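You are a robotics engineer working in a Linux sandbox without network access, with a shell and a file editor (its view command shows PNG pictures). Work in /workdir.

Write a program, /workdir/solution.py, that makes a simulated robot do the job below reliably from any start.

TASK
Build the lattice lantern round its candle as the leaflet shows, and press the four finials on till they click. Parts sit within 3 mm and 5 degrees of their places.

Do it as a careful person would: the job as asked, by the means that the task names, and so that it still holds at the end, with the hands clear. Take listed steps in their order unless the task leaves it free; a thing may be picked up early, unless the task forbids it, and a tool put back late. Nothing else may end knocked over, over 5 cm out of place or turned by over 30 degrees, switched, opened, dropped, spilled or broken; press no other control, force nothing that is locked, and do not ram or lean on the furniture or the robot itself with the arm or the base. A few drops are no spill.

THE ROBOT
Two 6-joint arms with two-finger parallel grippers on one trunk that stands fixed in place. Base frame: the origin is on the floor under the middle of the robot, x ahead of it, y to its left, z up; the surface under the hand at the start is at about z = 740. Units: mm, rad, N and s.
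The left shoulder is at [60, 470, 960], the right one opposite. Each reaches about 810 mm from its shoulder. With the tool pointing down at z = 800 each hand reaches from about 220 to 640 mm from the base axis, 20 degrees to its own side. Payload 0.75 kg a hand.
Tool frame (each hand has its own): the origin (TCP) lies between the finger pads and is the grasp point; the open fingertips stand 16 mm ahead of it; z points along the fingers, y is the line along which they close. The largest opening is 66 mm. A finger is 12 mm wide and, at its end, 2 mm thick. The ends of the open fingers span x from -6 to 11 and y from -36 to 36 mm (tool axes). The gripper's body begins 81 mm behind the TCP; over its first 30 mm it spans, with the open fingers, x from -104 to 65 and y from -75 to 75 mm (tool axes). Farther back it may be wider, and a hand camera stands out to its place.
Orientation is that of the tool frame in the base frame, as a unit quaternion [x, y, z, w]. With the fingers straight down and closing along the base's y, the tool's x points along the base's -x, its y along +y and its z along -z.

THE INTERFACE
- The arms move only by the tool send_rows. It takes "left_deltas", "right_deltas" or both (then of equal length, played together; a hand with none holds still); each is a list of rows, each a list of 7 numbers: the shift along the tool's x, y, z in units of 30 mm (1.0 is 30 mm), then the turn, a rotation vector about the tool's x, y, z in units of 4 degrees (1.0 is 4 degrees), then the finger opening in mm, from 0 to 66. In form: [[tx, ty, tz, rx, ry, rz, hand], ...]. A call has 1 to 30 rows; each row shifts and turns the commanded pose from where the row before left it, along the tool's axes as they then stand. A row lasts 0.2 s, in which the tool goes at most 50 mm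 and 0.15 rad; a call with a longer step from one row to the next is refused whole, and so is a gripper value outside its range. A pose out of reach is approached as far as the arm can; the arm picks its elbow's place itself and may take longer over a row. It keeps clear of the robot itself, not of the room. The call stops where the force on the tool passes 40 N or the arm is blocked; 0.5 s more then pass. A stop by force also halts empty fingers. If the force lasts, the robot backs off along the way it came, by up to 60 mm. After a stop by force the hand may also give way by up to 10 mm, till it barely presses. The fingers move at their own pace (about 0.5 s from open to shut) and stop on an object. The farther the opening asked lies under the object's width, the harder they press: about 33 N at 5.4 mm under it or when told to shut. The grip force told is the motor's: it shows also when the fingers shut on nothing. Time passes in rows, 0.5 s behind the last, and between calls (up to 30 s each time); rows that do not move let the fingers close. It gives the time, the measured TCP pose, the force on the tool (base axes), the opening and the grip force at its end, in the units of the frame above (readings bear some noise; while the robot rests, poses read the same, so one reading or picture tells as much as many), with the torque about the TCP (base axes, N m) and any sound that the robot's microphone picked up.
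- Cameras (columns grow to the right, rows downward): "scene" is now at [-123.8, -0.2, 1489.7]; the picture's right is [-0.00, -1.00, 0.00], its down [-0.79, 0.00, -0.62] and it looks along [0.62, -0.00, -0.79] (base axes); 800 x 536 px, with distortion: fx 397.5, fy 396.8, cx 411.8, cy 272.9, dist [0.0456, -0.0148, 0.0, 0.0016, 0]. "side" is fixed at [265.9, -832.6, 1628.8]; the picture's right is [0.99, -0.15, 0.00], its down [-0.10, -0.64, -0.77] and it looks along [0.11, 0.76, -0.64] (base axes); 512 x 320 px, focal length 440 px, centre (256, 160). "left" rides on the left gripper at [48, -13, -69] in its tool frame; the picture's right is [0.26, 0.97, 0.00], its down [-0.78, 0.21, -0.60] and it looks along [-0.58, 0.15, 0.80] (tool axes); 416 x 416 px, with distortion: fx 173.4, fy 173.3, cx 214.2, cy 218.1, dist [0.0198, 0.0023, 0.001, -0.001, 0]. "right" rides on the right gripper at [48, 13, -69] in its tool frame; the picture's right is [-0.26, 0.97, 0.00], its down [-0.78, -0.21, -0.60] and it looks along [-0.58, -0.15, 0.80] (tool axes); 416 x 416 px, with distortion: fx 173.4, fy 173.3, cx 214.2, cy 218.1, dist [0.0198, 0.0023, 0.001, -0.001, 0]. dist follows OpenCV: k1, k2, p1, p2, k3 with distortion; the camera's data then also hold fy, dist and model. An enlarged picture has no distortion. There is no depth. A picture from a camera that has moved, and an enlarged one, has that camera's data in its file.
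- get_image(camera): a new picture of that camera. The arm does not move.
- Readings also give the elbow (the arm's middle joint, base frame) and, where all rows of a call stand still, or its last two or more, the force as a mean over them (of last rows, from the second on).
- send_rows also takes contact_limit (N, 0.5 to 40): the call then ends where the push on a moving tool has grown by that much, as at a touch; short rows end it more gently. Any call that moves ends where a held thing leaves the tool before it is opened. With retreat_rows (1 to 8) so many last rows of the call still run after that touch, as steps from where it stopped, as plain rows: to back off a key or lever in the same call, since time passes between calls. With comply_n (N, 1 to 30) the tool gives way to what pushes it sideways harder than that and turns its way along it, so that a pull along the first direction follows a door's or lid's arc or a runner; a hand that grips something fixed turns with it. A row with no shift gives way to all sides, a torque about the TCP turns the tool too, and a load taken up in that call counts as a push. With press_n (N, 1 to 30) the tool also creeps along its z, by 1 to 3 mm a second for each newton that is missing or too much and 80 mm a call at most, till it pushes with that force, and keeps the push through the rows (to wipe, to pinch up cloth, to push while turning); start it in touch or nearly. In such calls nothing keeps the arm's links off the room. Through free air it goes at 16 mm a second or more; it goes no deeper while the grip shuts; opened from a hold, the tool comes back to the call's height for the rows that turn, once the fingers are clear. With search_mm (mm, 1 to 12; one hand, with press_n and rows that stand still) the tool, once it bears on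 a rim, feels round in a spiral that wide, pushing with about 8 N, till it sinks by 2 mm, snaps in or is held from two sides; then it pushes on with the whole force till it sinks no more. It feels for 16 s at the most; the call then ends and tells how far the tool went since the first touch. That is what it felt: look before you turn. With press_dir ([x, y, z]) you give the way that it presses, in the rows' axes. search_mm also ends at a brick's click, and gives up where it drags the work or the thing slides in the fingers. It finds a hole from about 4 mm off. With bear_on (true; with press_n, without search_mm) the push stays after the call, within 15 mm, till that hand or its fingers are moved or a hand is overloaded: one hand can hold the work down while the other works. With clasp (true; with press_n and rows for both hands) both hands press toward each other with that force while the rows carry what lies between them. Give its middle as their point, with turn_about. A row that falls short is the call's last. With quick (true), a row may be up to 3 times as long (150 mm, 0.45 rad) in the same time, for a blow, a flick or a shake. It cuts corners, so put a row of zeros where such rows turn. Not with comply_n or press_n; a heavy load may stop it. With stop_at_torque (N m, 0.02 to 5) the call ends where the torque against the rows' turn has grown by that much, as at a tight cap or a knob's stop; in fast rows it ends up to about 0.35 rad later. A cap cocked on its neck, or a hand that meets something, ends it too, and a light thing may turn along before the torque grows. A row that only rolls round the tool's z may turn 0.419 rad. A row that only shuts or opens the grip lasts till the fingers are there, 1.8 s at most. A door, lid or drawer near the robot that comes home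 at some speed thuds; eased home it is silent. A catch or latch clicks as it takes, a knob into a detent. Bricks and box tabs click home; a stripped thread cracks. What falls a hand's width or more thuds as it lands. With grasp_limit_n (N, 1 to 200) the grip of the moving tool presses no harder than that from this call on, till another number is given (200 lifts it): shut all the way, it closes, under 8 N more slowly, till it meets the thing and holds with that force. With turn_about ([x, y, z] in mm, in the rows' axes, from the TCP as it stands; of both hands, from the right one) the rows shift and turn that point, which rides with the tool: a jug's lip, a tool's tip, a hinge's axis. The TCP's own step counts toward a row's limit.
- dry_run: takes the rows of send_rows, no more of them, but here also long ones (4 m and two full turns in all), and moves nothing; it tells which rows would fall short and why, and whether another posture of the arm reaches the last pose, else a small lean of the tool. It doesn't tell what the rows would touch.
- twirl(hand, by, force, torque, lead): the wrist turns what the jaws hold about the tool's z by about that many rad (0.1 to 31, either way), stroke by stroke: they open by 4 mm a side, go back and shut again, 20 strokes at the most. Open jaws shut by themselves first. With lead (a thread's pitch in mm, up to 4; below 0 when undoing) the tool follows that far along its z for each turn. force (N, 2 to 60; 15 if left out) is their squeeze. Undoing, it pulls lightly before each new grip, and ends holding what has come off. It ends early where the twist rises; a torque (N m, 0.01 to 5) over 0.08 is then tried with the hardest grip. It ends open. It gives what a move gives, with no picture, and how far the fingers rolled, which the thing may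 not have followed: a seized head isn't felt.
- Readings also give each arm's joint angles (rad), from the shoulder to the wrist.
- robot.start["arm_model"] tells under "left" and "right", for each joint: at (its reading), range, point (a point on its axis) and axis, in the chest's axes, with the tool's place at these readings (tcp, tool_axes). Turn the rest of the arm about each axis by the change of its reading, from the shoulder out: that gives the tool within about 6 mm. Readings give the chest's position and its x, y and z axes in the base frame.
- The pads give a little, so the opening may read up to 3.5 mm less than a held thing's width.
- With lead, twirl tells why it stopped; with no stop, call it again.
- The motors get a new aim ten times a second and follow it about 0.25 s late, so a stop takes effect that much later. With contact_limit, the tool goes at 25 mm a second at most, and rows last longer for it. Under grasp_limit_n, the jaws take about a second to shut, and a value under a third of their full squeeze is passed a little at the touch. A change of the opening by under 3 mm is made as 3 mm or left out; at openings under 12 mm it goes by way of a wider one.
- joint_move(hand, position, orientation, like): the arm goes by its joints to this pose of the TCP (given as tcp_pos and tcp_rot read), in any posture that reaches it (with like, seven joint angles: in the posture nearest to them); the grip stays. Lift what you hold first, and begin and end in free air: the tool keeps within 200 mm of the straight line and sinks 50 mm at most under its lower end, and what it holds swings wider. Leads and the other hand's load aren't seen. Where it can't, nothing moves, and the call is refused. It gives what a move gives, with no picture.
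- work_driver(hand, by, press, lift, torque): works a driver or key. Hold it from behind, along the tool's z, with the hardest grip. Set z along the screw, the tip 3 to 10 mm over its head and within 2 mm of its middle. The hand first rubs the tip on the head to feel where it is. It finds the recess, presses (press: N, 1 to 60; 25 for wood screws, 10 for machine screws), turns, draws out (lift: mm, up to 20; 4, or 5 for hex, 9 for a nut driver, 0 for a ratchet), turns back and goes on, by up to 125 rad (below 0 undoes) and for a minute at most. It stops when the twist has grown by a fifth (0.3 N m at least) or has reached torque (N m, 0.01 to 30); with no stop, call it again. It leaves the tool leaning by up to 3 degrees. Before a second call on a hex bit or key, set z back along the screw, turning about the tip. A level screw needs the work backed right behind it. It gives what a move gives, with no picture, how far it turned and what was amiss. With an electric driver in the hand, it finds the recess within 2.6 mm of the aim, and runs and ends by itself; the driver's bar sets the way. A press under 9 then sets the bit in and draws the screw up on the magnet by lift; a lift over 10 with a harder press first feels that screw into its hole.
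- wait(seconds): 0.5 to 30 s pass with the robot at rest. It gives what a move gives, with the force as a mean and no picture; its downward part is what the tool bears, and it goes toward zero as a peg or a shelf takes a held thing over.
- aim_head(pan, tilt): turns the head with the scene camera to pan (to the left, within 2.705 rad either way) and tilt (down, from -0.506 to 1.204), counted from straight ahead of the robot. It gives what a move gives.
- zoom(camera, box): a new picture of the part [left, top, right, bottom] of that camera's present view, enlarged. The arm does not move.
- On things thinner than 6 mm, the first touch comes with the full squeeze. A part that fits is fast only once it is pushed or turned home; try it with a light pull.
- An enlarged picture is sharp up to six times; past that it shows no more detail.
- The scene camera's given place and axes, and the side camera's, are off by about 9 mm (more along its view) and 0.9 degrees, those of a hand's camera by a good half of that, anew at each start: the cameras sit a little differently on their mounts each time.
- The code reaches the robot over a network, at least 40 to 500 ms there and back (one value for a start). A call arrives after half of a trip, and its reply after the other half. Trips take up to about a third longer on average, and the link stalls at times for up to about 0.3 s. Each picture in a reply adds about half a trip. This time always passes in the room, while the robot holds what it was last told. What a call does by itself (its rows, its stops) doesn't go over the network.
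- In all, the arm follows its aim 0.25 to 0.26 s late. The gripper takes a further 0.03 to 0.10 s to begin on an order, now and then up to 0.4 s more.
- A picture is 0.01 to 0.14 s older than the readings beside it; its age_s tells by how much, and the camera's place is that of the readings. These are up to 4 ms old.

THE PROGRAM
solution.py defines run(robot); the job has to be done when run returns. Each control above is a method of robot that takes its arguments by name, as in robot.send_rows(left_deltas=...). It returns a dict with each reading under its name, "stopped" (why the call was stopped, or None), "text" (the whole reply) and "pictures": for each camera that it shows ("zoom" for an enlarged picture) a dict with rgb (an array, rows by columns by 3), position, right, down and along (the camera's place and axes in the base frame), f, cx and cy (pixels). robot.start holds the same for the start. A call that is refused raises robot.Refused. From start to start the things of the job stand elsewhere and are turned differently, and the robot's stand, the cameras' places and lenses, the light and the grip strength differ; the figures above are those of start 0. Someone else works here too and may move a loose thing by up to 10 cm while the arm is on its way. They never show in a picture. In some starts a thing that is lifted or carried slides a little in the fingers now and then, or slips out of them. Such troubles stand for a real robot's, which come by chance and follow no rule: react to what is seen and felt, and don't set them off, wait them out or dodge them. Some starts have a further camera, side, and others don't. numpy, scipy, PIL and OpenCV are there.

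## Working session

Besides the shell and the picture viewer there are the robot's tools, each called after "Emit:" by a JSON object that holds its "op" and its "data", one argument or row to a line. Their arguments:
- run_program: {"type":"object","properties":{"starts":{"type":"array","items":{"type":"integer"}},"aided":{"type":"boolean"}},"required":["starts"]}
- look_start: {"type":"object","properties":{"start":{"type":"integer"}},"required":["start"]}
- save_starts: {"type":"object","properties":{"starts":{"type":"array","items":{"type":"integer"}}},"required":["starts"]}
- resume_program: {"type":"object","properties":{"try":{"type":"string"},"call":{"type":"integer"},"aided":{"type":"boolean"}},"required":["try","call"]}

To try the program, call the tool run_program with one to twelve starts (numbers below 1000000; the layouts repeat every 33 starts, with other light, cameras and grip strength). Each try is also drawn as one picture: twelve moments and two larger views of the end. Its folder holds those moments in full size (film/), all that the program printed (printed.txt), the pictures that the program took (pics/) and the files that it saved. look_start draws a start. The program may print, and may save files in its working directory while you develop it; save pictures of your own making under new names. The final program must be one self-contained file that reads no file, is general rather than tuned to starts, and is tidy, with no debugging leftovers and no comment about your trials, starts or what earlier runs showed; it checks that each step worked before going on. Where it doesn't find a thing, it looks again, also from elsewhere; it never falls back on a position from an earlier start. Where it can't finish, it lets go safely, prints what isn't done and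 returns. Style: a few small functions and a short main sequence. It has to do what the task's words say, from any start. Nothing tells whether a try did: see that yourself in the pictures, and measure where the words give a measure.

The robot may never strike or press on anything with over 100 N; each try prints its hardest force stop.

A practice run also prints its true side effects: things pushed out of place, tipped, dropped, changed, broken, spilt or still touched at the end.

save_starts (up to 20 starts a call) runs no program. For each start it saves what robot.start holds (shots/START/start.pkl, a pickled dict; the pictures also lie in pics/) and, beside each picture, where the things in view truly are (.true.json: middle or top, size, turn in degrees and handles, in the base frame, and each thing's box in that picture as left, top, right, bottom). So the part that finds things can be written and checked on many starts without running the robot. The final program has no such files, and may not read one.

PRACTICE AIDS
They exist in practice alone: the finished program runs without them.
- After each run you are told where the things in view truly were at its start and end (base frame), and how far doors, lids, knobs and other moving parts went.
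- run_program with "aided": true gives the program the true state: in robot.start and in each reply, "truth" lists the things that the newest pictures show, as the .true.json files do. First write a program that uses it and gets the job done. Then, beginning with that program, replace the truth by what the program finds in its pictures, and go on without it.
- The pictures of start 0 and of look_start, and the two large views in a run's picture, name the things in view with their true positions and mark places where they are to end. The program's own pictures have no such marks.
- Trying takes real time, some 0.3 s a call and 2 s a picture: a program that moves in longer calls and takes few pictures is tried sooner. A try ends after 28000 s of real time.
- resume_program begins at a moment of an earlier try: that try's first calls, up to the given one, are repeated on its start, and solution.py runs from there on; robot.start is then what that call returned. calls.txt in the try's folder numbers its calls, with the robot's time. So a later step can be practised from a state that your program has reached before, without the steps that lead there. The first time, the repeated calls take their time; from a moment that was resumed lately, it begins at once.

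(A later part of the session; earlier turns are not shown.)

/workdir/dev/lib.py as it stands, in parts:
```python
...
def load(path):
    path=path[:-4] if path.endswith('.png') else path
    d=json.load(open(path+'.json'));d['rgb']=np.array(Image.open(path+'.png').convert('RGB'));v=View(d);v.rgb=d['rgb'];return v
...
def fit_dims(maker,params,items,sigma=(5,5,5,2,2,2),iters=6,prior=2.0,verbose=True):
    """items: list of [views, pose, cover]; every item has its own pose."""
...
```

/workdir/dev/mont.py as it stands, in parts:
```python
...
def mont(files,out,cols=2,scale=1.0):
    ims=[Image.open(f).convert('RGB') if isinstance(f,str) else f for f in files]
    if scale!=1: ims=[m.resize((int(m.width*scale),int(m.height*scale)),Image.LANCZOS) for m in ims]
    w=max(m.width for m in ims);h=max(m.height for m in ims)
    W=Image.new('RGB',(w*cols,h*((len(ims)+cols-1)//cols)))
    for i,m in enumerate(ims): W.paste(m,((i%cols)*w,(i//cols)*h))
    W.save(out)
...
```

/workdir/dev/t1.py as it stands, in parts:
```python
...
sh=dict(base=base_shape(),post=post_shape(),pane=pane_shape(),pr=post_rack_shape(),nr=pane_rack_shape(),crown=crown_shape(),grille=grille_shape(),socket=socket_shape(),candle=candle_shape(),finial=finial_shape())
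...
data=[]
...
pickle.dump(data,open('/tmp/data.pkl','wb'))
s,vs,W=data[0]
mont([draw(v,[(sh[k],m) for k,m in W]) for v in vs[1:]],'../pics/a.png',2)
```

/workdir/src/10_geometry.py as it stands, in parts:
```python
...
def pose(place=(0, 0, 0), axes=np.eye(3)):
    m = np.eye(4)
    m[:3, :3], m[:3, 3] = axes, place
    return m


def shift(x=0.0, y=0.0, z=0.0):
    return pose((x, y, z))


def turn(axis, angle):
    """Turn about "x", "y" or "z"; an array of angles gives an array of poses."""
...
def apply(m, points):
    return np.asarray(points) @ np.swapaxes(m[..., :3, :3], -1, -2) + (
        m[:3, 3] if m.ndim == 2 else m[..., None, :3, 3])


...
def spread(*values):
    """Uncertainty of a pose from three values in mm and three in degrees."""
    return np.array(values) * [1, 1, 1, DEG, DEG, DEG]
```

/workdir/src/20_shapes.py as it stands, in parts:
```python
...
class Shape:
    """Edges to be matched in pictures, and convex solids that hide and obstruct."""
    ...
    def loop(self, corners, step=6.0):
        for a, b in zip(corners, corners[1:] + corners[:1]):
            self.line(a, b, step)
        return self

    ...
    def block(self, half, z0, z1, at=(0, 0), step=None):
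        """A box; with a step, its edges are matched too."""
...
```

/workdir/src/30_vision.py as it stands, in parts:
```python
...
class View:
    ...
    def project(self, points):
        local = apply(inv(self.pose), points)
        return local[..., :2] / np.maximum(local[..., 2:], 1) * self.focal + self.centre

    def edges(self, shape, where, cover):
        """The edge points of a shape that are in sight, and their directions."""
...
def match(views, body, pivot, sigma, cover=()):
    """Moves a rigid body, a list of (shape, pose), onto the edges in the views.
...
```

View /workdir/pics/a.png

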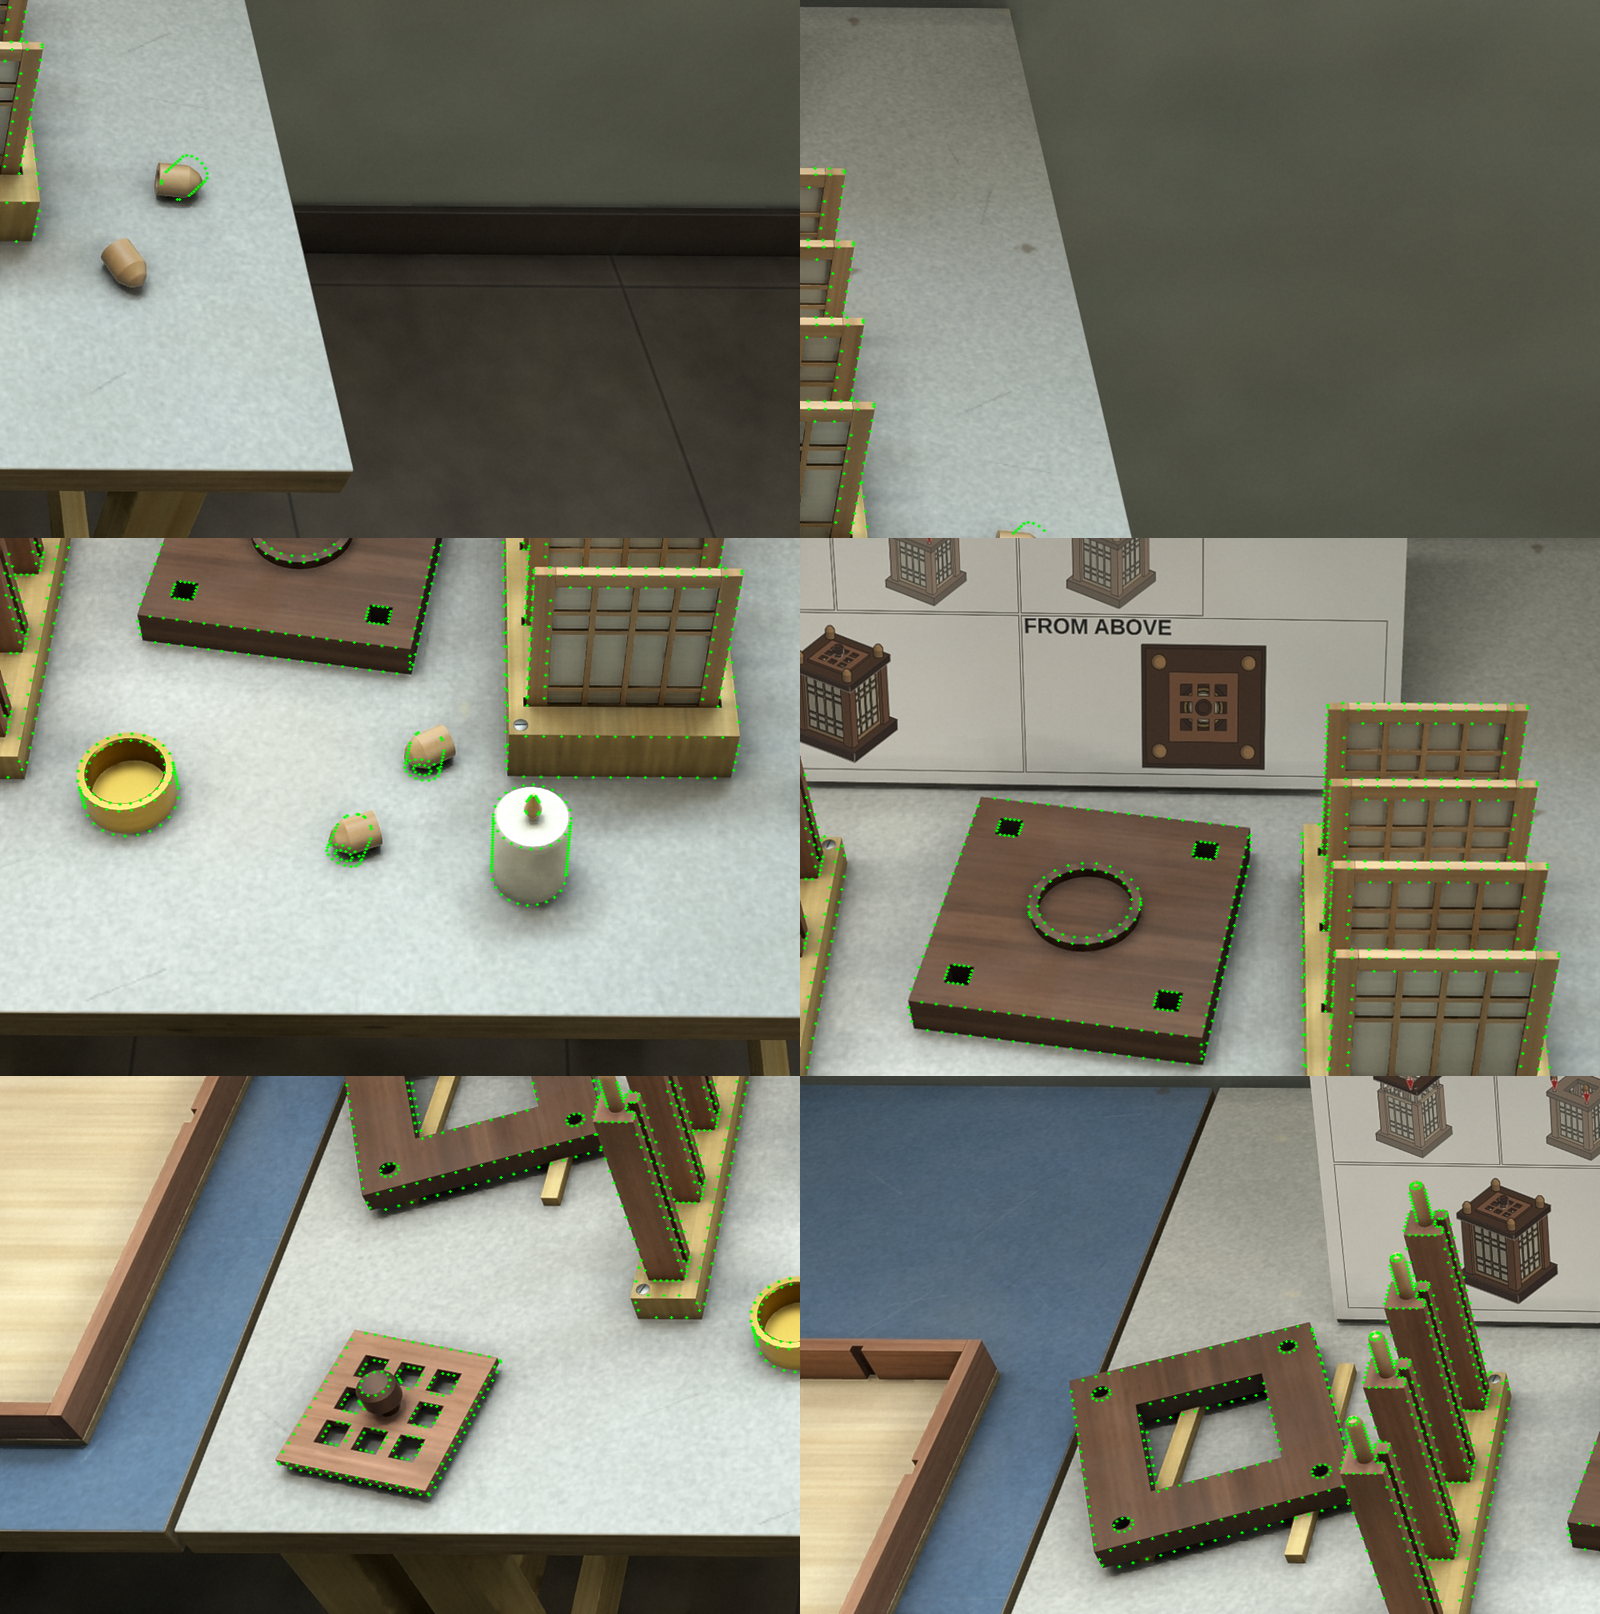

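```bash
cd /workdir/dev; sed -i 's/^pickle.dump(data.*//; s/^s,vs,W=data\[0\]//; s/^mont(.*//; s/    print(s,round.*//' t1.py; cat >> models2.py <<'E'
def pane_shape(bx=40,z0=8.5,z1=120.5,t=2.5,v=20,b=1.5,h1=103,h2=90,h3=45,h4=32):
    s=Shape().block((48.5,t),0,129,step=8)
    for y in (-t,t):
        s.loop([(-bx,y,z0),(bx,y,z0),(bx,y,z1),(-bx,y,z1)],10)
        for e in (-b,b):
            for x in (-v,0,v): s.add([(x+e,y,z) for z in (20,39,58,77,96,112)],[(0,0,1)]*6)
            for z in (h1,h2,h3,h4): s.add([(x,y,z+e) for x in (-30,-10,10,30)],[(1,0,0)]*4)
    return s
E
cat > t2.py <<'E'
exec(open('t1.py').read())
def items(kind,sig):
    out=[]
    for s,vs,W in data:
        for i,(k,m) in enumerate(W):
            if k!=kind: continue
            cov=[(sh[a],b) for j,(a,b) in enumerate(W) if j!=i and a!='finial' and np.linalg.norm((b-m)[:2,3])<200]
            near=[v for v in vs[1:] if len(v.edges(sh[k],m,cov)[0])>8]
            C,q,_=match(near,[(sh[k],m)],m,spread(*sig),cov)
            if q>0.35: out.append([near,C@m,cov])
    return out
S=(1,1,.3,.1,.1,1)
fit_dims(base_shape,dict(h=22,m=6.15,ri=24.43,ro=29.05,rh=6),items('base',S),S)
fit_dims(post_rack_shape,dict(w=17,x0=-20,x1=190,h=21),items('pr',(.2,.2,.2,.1,.1,.1)),(.1,.1,.1,.05,.05,.05))
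fit_dims(pane_rack_shape,dict(w=58.5,x0=-21,x1=184,h=35),items('nr',(.2,.2,.2,.1,.1,.1)),(.1,.1,.1,.05,.05,.05))
fit_dims(post_shape,dict(h=130,g=3.2,d=5,r=4,top=154,c=1.5),items('post',S)[::2],(.3,.3,.1,.1,.1,1))
fit_dims(pane_shape,dict(bx=40,z0=8.5,z1=120.5,t=2.5,v=20,b=1.5,h1=103,h2=90,h3=45,h4=32),items('pane',(1,1,.3,1,.1,1))[::2],(.3,.3,.1,1,.1,1))
fit_dims(crown_shape,dict(o=35.5,r=5.15,h=14),items('crown',(1,1,1,4,4,1)),(1,1,1,1,1,1))
fit_dims(grille_shape,dict(z0=6,z1=11,w=6.5,p=20,kr=11,kz0=24,kz1=31,tr=7.5,top=35),items('grille',(.5,.5,.2,.1,.1,1)),(.3,.3,.1,.1,.1,1))
fit_dims(socket_shape,dict(ri=19.75,ro=24,h=22),items('socket',S),S)
fit_dims(candle_shape,dict(r=18.5,h=50,fr=4,fz=58,ft=68),items('candle',S),S)
E
time python t2.py
```

```text
h=21.64(0.05) m=6.21(0.02) ri=24.46(0.03) ro=28.95(0.03) rh=6.04(0.05) rms 0.18 q 0.9
w=17.24(0.04) x0=-21.55(0.10) x1=189.71(0.34) h=19.83(0.13) rms 0.21 q 0.84
w=58.16(0.03) x0=-21.03(0.06) x1=182.89(0.23) h=35.59(0.08) rms 0.2 q 0.87
h=129.71(0.07) g=3.01(0.03) d=4.86(0.05) r=3.97(0.02) top=155.50(0.08) c=1.63(0.03) rms 0.27 q 0.82
bx=38.77(0.03) z0=8.50(2.00) z1=120.32(0.06) t=2.48(0.02) v=19.51(0.03) b=1.23(0.02) h1=103.80(0.05) h2=89.77(0.06) h3=45.80(0.09) h4=30.73(0.13) rms 0.34 q 0.71
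o=36.06(0.02) r=4.41(0.02) h=13.67(0.04) rms 0.2 q 0.86
z0=6.52(0.14) z1=11.35(0.12) w=6.99(0.02) p=21.05(0.02) kr=9.96(0.06) kz0=24.00(2.00) kz1=31.72(0.43) tr=7.11(0.05) top=35.06(0.15) rms 0.22 q 0.86
ri=20.45(0.03) ro=23.89(0.03) h=21.31(0.13) rms 0.34 q 0.72
r=18.42(0.03) h=49.31(0.22) fr=4.10(0.07) fz=58.05(0.35) ft=70.67(0.44) rms 0.38 q 0.52
real	0m23.617s
user	0m35.760s
sys	0m0.842s
```

```bash
cd /workdir/dev; cat > t3.py <<'E'
exec(open('t1.py').read())
spots=dict(base=[(a*40,b*40,22) for a,b in CORNERS]+[(75,0,10),(-75,0,10),(0,75,10),(0,-75,10)],post=[(0,0,z) for z in (30,60,90,120)],pane=[(x,0,127) for x in (-30,0,30)]+[(44,0,100),(-44,0,100),(10,0,70)],
 pr=[(-17,0,20),(-21,0,10),(28,-14,20)],nr=[(-14,0,36),(-21,0,18)],crown=[(a*54,b*20,14) for a,b in CORNERS],grille=[(a*35,b*35,11) for a,b in CORNERS]+[(0,0,35)],socket=[(0,0,11),(-22,0,22),(22,0,22),(0,22,22)],candle=[(0,10,50),(0,0,10),(0,0,60)],finial=[(0,0,12.5)])
res={}
for s,vs,W in data:
    v=vs[0];im=cv2.GaussianBlur(v.image,(0,0),.7)+8
    g=np.mgrid[320:700:10,-300:300:10].reshape(2,-1).T;uv=v.project(np.c_[g,np.full(len(g),740)]).astype(int);c=im[uv[:,1],uv[:,0]]
    grey=(c.max(1)-c.min(1))/c.max(1)<0.2;white=np.median(c[grey],0)
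    f=lambda c:np.array([np.log(c[...,0]/c[...,1]),np.log(c[...,1]/c[...,2]),np.log(c[...,1])]).T
    print(s,white,grey.mean().round(2),np.percentile(f(c[grey]/white),[3,97],axis=0).ravel())
    for k,m in W:
        uv=v.project(apply(m,np.array(spots[k],float))).round().astype(int).clip(0,[799,537])
        for i,c in enumerate(im[uv[:,1],uv[:,0]]): res.setdefault((k,i if k in('pane','candle','nr','pr') else (i>3)),[]).append(f(c/white))
for k,a in res.items(): print(k,np.percentile(a,[5,50,95],axis=0).T.ravel())
E
python t3.py
```

```text
33 [186.83 194.44 188.1 ] 0.66 [-0.02 -0.02 -0.79  0.07  0.12  0.2 ]
34 [180.71 179.34 164.65] 0.55 [-0.04 -0.03 -0.5   0.04  0.05  0.24]
35 [170.3  170.09 160.32] 0.58 [-0.04 -0.02 -0.55  0.05  0.06  0.23]
36 [197.56 196.82 179.03] 0.58 [-0.03 -0.02 -0.43  0.03  0.04  0.14]
37 [191.08 196.93 184.39] 0.58 [-0.02 -0.02 -0.54  0.06  0.07  0.14]
38 [166.42 171.24 161.92] 0.62 [-0.03 -0.02 -0.69  0.05  0.11  0.26]
39 [186.26 180.81 164.1 ] 0.52 [-0.04 -0.03 -0.48  0.03  0.04  0.23]
40 [169.23 175.95 167.49] 0.63 [-0.02 -0.02 -0.72  0.06  0.11  0.23]
41 [189.52 194.76 186.72] 0.6 [-0.03 -0.02 -0.46  0.06  0.09  0.23]
42 [199.82 200.36 188.98] 0.58 [-0.02 -0.02 -0.54  0.06  0.06  0.14]
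43 [203.15 207.89 197.21] 0.56 [-0.01 -0.01 -0.68  0.07  0.08  0.12]
44 [158.14 158.34 146.88] 0.55 [-0.04 -0.03 -0.44  0.04  0.07  0.24]
('base', False) [ 0.22  0.26  0.28  0.11  0.15  0.18 -0.86 -0.74 -0.62]
('base', True) [ 0.13  0.24  0.28  0.07  0.14  0.25 -1.69 -0.79 -0.57]
('socket', False) [-0.01  0.08  0.16  0.14  0.43  0.66 -0.33  0.14  0.36]
('candle', 0) [-0.01  0.01  0.18 -0.02  0.01  0.3  -0.38  0.29  0.39]
('candle', 1) [ 0.04  0.04  0.06  0.12  0.13  0.15 -0.46 -0.29 -0.16]
('candle', 2) [ 0.18  0.22  0.25  0.28  0.42  0.47 -0.51 -0.42 -0.34]
('pr', 0) [ 0.15  0.17  0.18  0.37  0.39  0.4  -0.31 -0.21 -0.15]
('pr', 1) [ 0.19  0.21  0.22  0.47  0.49  0.52 -1.08 -1.01 -0.92]
('pr', 2) [ 0.13  0.14  0.15  0.32  0.33  0.35 -0.08  0.05  0.09]
('post', False) [ 0.29  0.34  0.39  0.16  0.27  0.32 -1.23 -1.06 -0.58]
('nr', 0) [ 0.15  0.16  0.18  0.35  0.37  0.38 -0.51 -0.43 -0.34]
('nr', 1) [ 0.18  0.2   0.22  0.46  0.48  0.5  -1.04 -0.89 -0.82]
('pane', 0) [ 0.12  0.16  0.2   0.18  0.23  0.27 -0.42 -0.18  0.02]
('pane', 1) [ 0.14  0.17  0.2   0.19  0.23  0.27 -0.45 -0.23 -0.04]
('pane', 2) [ 0.12  0.17  0.2   0.17  0.22  0.29 -0.49 -0.25 -0.01]
('pane', 3) [ 0.2   0.24  0.27  0.32  0.35  0.37 -0.9  -0.78 -0.67]
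('pane', 4) [ 0.21  0.26  0.29  0.33  0.39  0.42 -0.88 -0.73 -0.64]
('pane', 5) [ 0.02  0.14  0.26  0.1   0.2   0.39 -0.84 -0.42  0.03]
('crown', False) [ 0.24  0.28  0.31  0.13  0.18  0.22 -0.93 -0.77 -0.65]
('grille', False) [ 0.24  0.26  0.28  0.15  0.17  0.18 -0.26 -0.17 -0.1 ]
('grille', True) [ 0.14  0.18  0.22  0.04  0.08  0.11 -0.56 -0.47 -0.4 ]
('finial', False) [ 0.13  0.17  0.21  0.2   0.24  0.28 -0.59 -0.15  0.05]
```

```bash
cd /workdir; for f in runs/010_start7/pics/0{19,20,21,23,24,28,33}_*.json runs/009_start33/pics/00[789]*.json; do [ -f $f ] && python -c "
import json,sys
d=json.load(open('$f'));print('$f'[-14:],{k:d[k] for k in d if k in('position','along','right','f','cx','cy')})"; done; cat runs/009_start33/pics/007_scene.json | tr -d ' \n'; echo; python - <<'E'
import pickle
d=pickle.load(open('/workdir/shots/0/start.pkl','rb'))
print(d.keys()); print({k:v for k,v in d['pictures']['left'].items() if k!='rgb'})
E
cd dev; python - <<'E'
exec(open('t1.py').read())
ims=[]
for s,vs,W in data[:8]:
    v=load(f'../runs/009_start{s}/pics/007_scene.png');ims.append(Image.fromarray(v.rgb).crop((200,40,600,260)).resize((800,440),Image.LANCZOS))
mont(ims,'../pics/a.png',2)
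E
```

```text
020_scene.json {'position': [-114.7, -0.0, 1503.3], 'right': [-0.0005, -1.0, 0.0], 'along': [0.7321, -0.0003, -0.6812], 'f': 313.7, 'cx': 411.8, 'cy': 272.9}
/023_zoom.json {'position': [-114.7, -0.0, 1503.3], 'right': [-0.0005, -1.0, 0.0], 'along': [0.7321, -0.0003, -0.6812], 'f': 1005.3, 'cx': 108.5, 'cy': 265.2}
/024_zoom.json {'position': [-114.7, -0.0, 1503.3], 'right': [-0.0005, -1.0, 0.0], 'along': [0.7321, -0.0003, -0.6812], 'f': 1793.4, 'cx': 183.6, 'cy': 302.5}
/028_zoom.json {'position': [-114.7, -0.0, 1503.3], 'right': [-0.0005, -1.0, 0.0], 'along': [0.7321, -0.0003, -0.6812], 'f': 1005.3, 'cx': 108.5, 'cy': 265.2}
/033_zoom.json {'position': [-114.7, -0.0, 1503.3], 'right': [-0.0005, -1.0, 0.0], 'along': [0.7321, -0.0003, -0.6812], 'f': 1005.3, 'cx': 108.5, 'cy': 265.2}
007_scene.json {'position': [-123.6, 0.2, 1489.9], 'right': [0.0026, -1.0, 0.0], 'along': [0.6206, 0.0016, -0.7841], 'f': 313.7, 'cx': 411.8, 'cy': 272.9}
/008_zoom.json {'position': [-123.6, 0.2, 1489.9], 'right': [0.0025, -1.0, 0.0], 'along': [0.6206, 0.0016, -0.7841], 'f': 621.9, 'cx': 419.7, 'cy': 275.4}
/009_zoom.json {'position': [-123.6, 0.2, 1489.9], 'right': [0.0025, -1.0, 0.0], 'along': [0.6206, 0.0016, -0.7841], 'f': 1698.2, 'cx': -227.5, 'cy': 157.4}
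{"position":[-123.6,0.2,1489.9],"right":[0.0026,-1.0,0.0],"down":[-0.7841,-0.002,-0.6206],"along":[0.6206,0.0016,-0.7841],"f":313.7,"cx":411.8,"cy":272.9,"fy":313.2,"dist":[0.0456,-0.0148,0.0,0.0016,0],"model":"radial","age_s":0.046}
dict_keys(['stopped', 'text', 't', 'left_tcp_pos', 'left_tcp_rot', 'left_force', 'left_ft_torque', 'left_grip_width', 'left_gripper_force', 'left_joint angles', 'left_elbow', 'right_tcp_pos', 'right_tcp_rot', 'right_force', 'right_ft_torque', 'right_grip_width', 'right_gripper_force', 'right_joint angles', 'right_elbow', 'chest position', 'chest axes', 'head pan, tilt', 'pictures', 'arm_model'])
{'position': array([ 286.2,  298.6, 1051.2]), 'right': array([-0.2558,  0.9666,  0.0138]), 'down': array([0.7851, 0.1994, 0.5863]), 'along': array([ 0.564 ,  0.1608, -0.81  ]), 'f': 173.4, 'cx': 214.2, 'cy': 218.1, 'fy': 173.3, 'dist': array([ 0.0198,  0.0023,  0.001 , -0.001 ,  0.    ]), 'model': 'radial', 'age_s': 0.119}Traceback (most recent call last):
  File "<stdin>", line 4, in <module>
  File "/workdir/dev/lib.py", line 10, in load
    d=json.load(open(path+'.json'));d['rgb']=np.array(Image.open(path+'.png').convert('RGB'));v=View(d);v.rgb=d['rgb'];return v
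                ~~~~^^^^^^^^^^^^^^
FileNotFoundError: [Errno 2] No such file or directory: '../runs/009_start35/pics/007_scene.json'
```

View /workdir/pics/a.png

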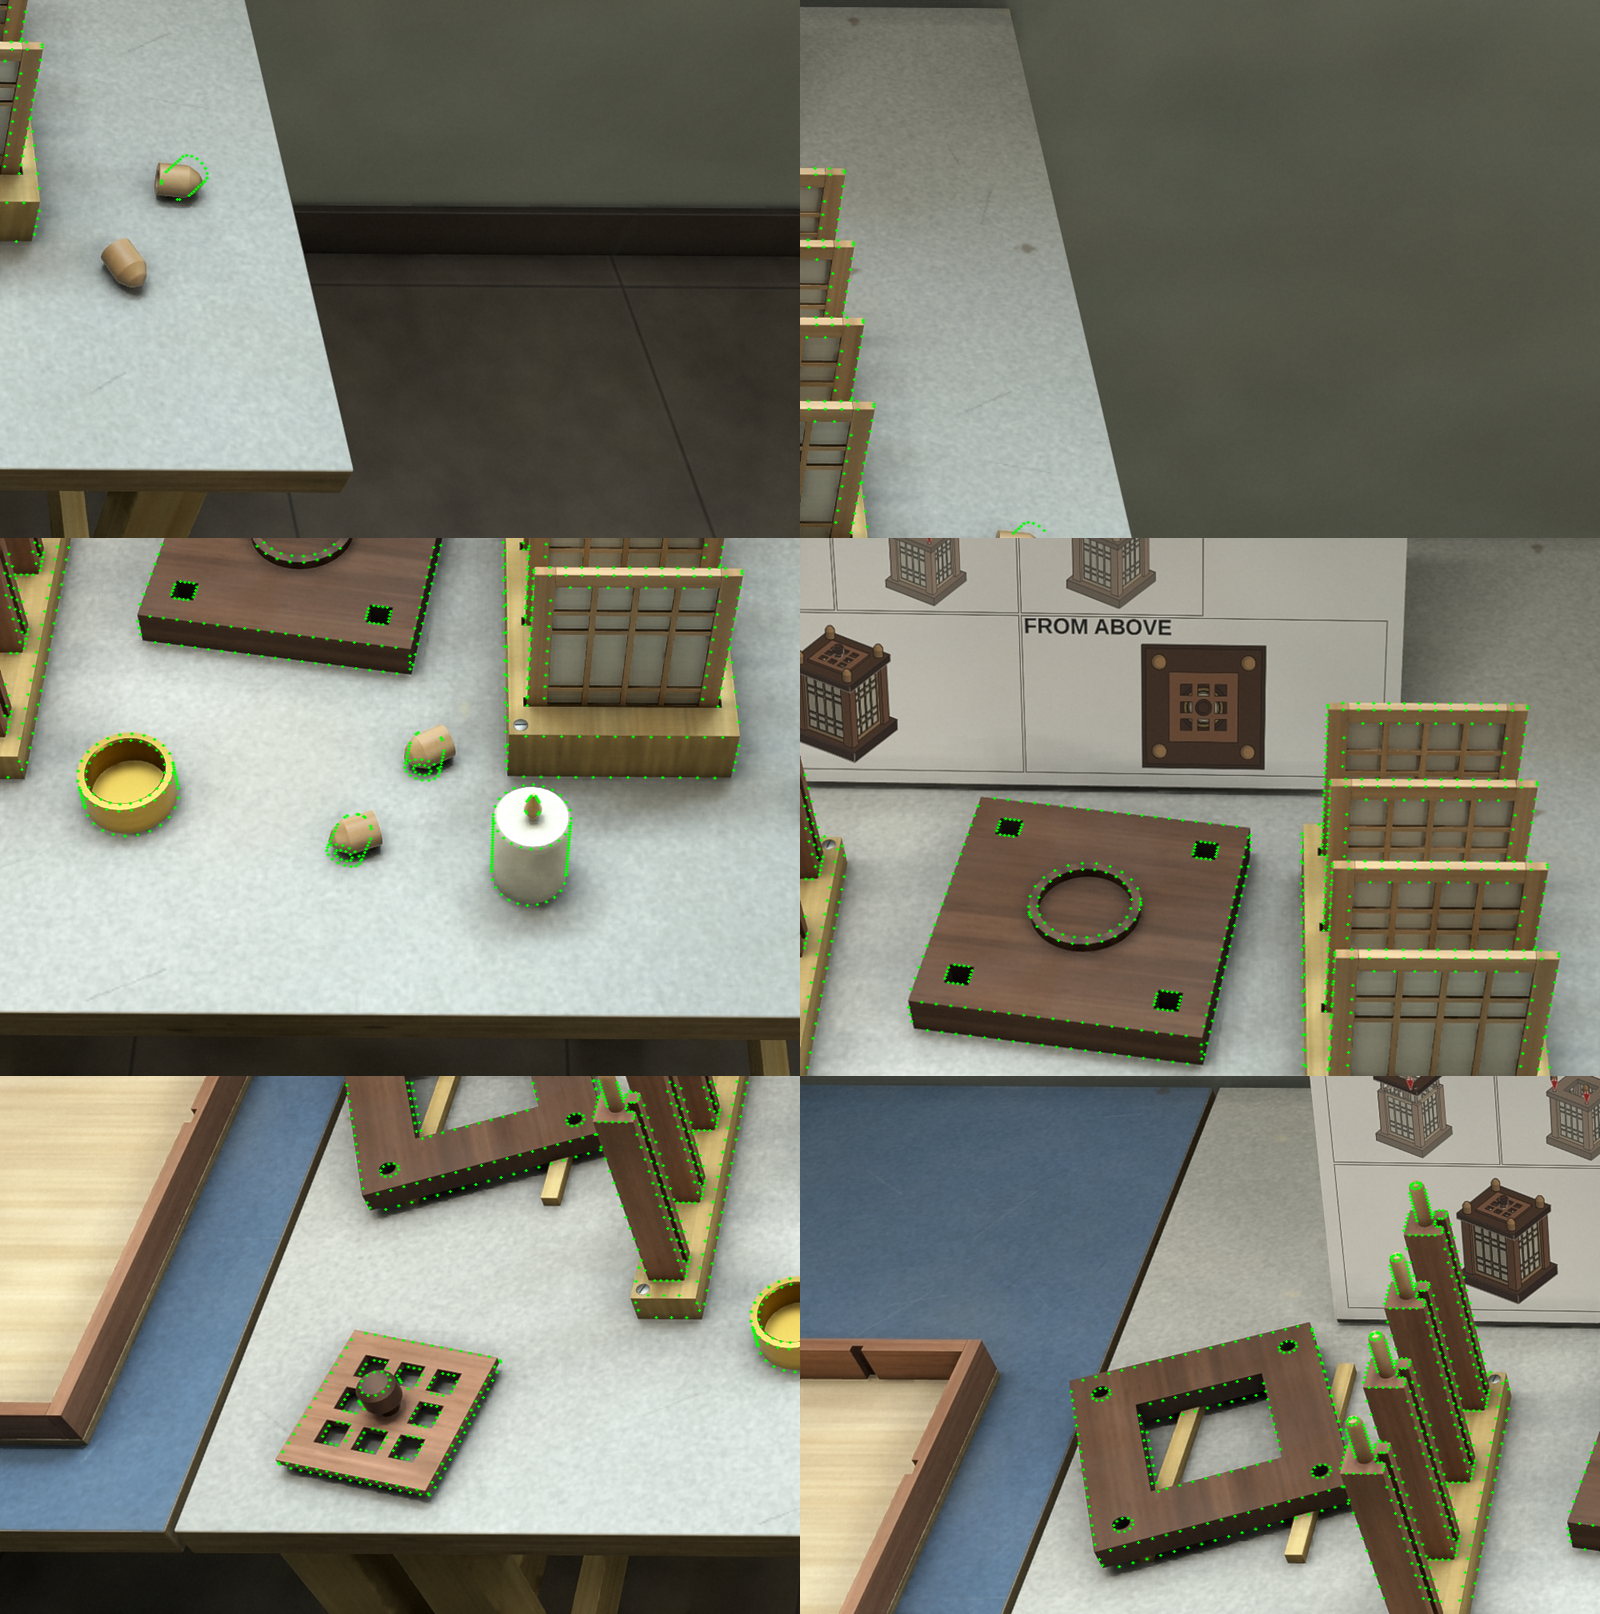

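```bash
cd /workdir/dev; cat > t4.py <<'E'
exec(open('t1.py').read())
from scipy.optimize import least_squares
hit=lambda v,uv,z=740:(lambda d:v.pose[:3,3]+d*(z-v.pose[2,3])/d[2])(v.pose[:3,:3]@np.r_[(np.array(uv)-v.centre)/v.focal,1])
for i,(a,b) in enumerate([((224,177),(464,182)),((1132-800,196),(1377-800,188)),((348,711-538),(575,716-538)),((1156-800,702-538),(1390-800,712-538)),((305,1257-1076),(553,1261-1076))]):
    v=data[i][1][0];A,B=hit(v,a),hit(v,b);print(A,B,np.linalg.norm(A-B),[m[:2,3] for k,m in data[i][2] if k=='pr'])
v=load('../runs/003_start0/pics/005_zoom.png')
px=np.array([(53,47),(717,65),(100,521),(73,101),(701,115),(97,381),(688,397),(108,509),(235,105),(389,108),(544,112),(85,246),(694,260)],float)
def mk(x): return shift(x[0],x[1],740)@turn('z',x[2])@turn('y',x[3])
def res(x):
    W,H=x[4:6];return (v.project(apply(mk(x),np.array([(0,W,H),(0,-W,H),(0,W,0)])))-px[:3]).ravel().tolist()+[(W-185)*3]
r=least_squares(res,[720,100,0,.3,185,260]);print(r.x,r.fun);M=mk(r.x)
for p in px:
    e=apply(inv(M),v.pose[:3,3]);d=M[:3,:3].T@v.pose[:3,:3]@np.r_[(p-v.centre)/v.focal,1];print(p,e-d*e[0]/d[0])
E
python t4.py
```

```text
[699.52 349.53 740.  ] [689.82 -73.38 740.  ] 423.0289693864275 [array([441., 245.])]
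[633.76 125.23 740.  ] [ 649.44 -290.11  740.  ] 415.63323930889777 [array([391., 145.])]
[659.73 124.13 740.  ] [ 652.41 -264.65  740.  ] 388.84727139117024 [array([391., 145.])]
[748.38 136.66 740.  ] [ 724.32 -293.72  740.  ] 431.05383397902875 [array([441.,  95.])]
[677.07 218.33 740.  ] [ 668.53 -220.2   740.  ] 438.60486837830194 [array([441.,  95.])]
[671.26 144.91  -0.11   0.35 192.68 316.73] [  2.47  -9.28 -20.6    7.47  22.1    9.67  23.04]
[53. 47.] [  0.   195.01 311.55]
[717.  65.] [   0.   -204.36  321.3 ]
[100. 521.] [  0.   207.94   6.11]
[ 73. 101.] [ -0.   186.98 281.89]
[701. 115.] [   0.   -197.01  293.9 ]
[ 97. 381.] [  0.   196.08 107.38]
[688. 397.] [   0.   -200.73  124.02]
[108. 509.] [  0.   200.84  15.67]
[235. 105.] [  0.    85.39 284.85]
[389. 108.] [  0.    -9.54 288.06]
[544. 112.] [  -0.   -103.47  290.7 ]
[ 85. 246.] [  0.   191.76 195.58]
[694. 260.] [   0.   -198.64  210.5 ]
```

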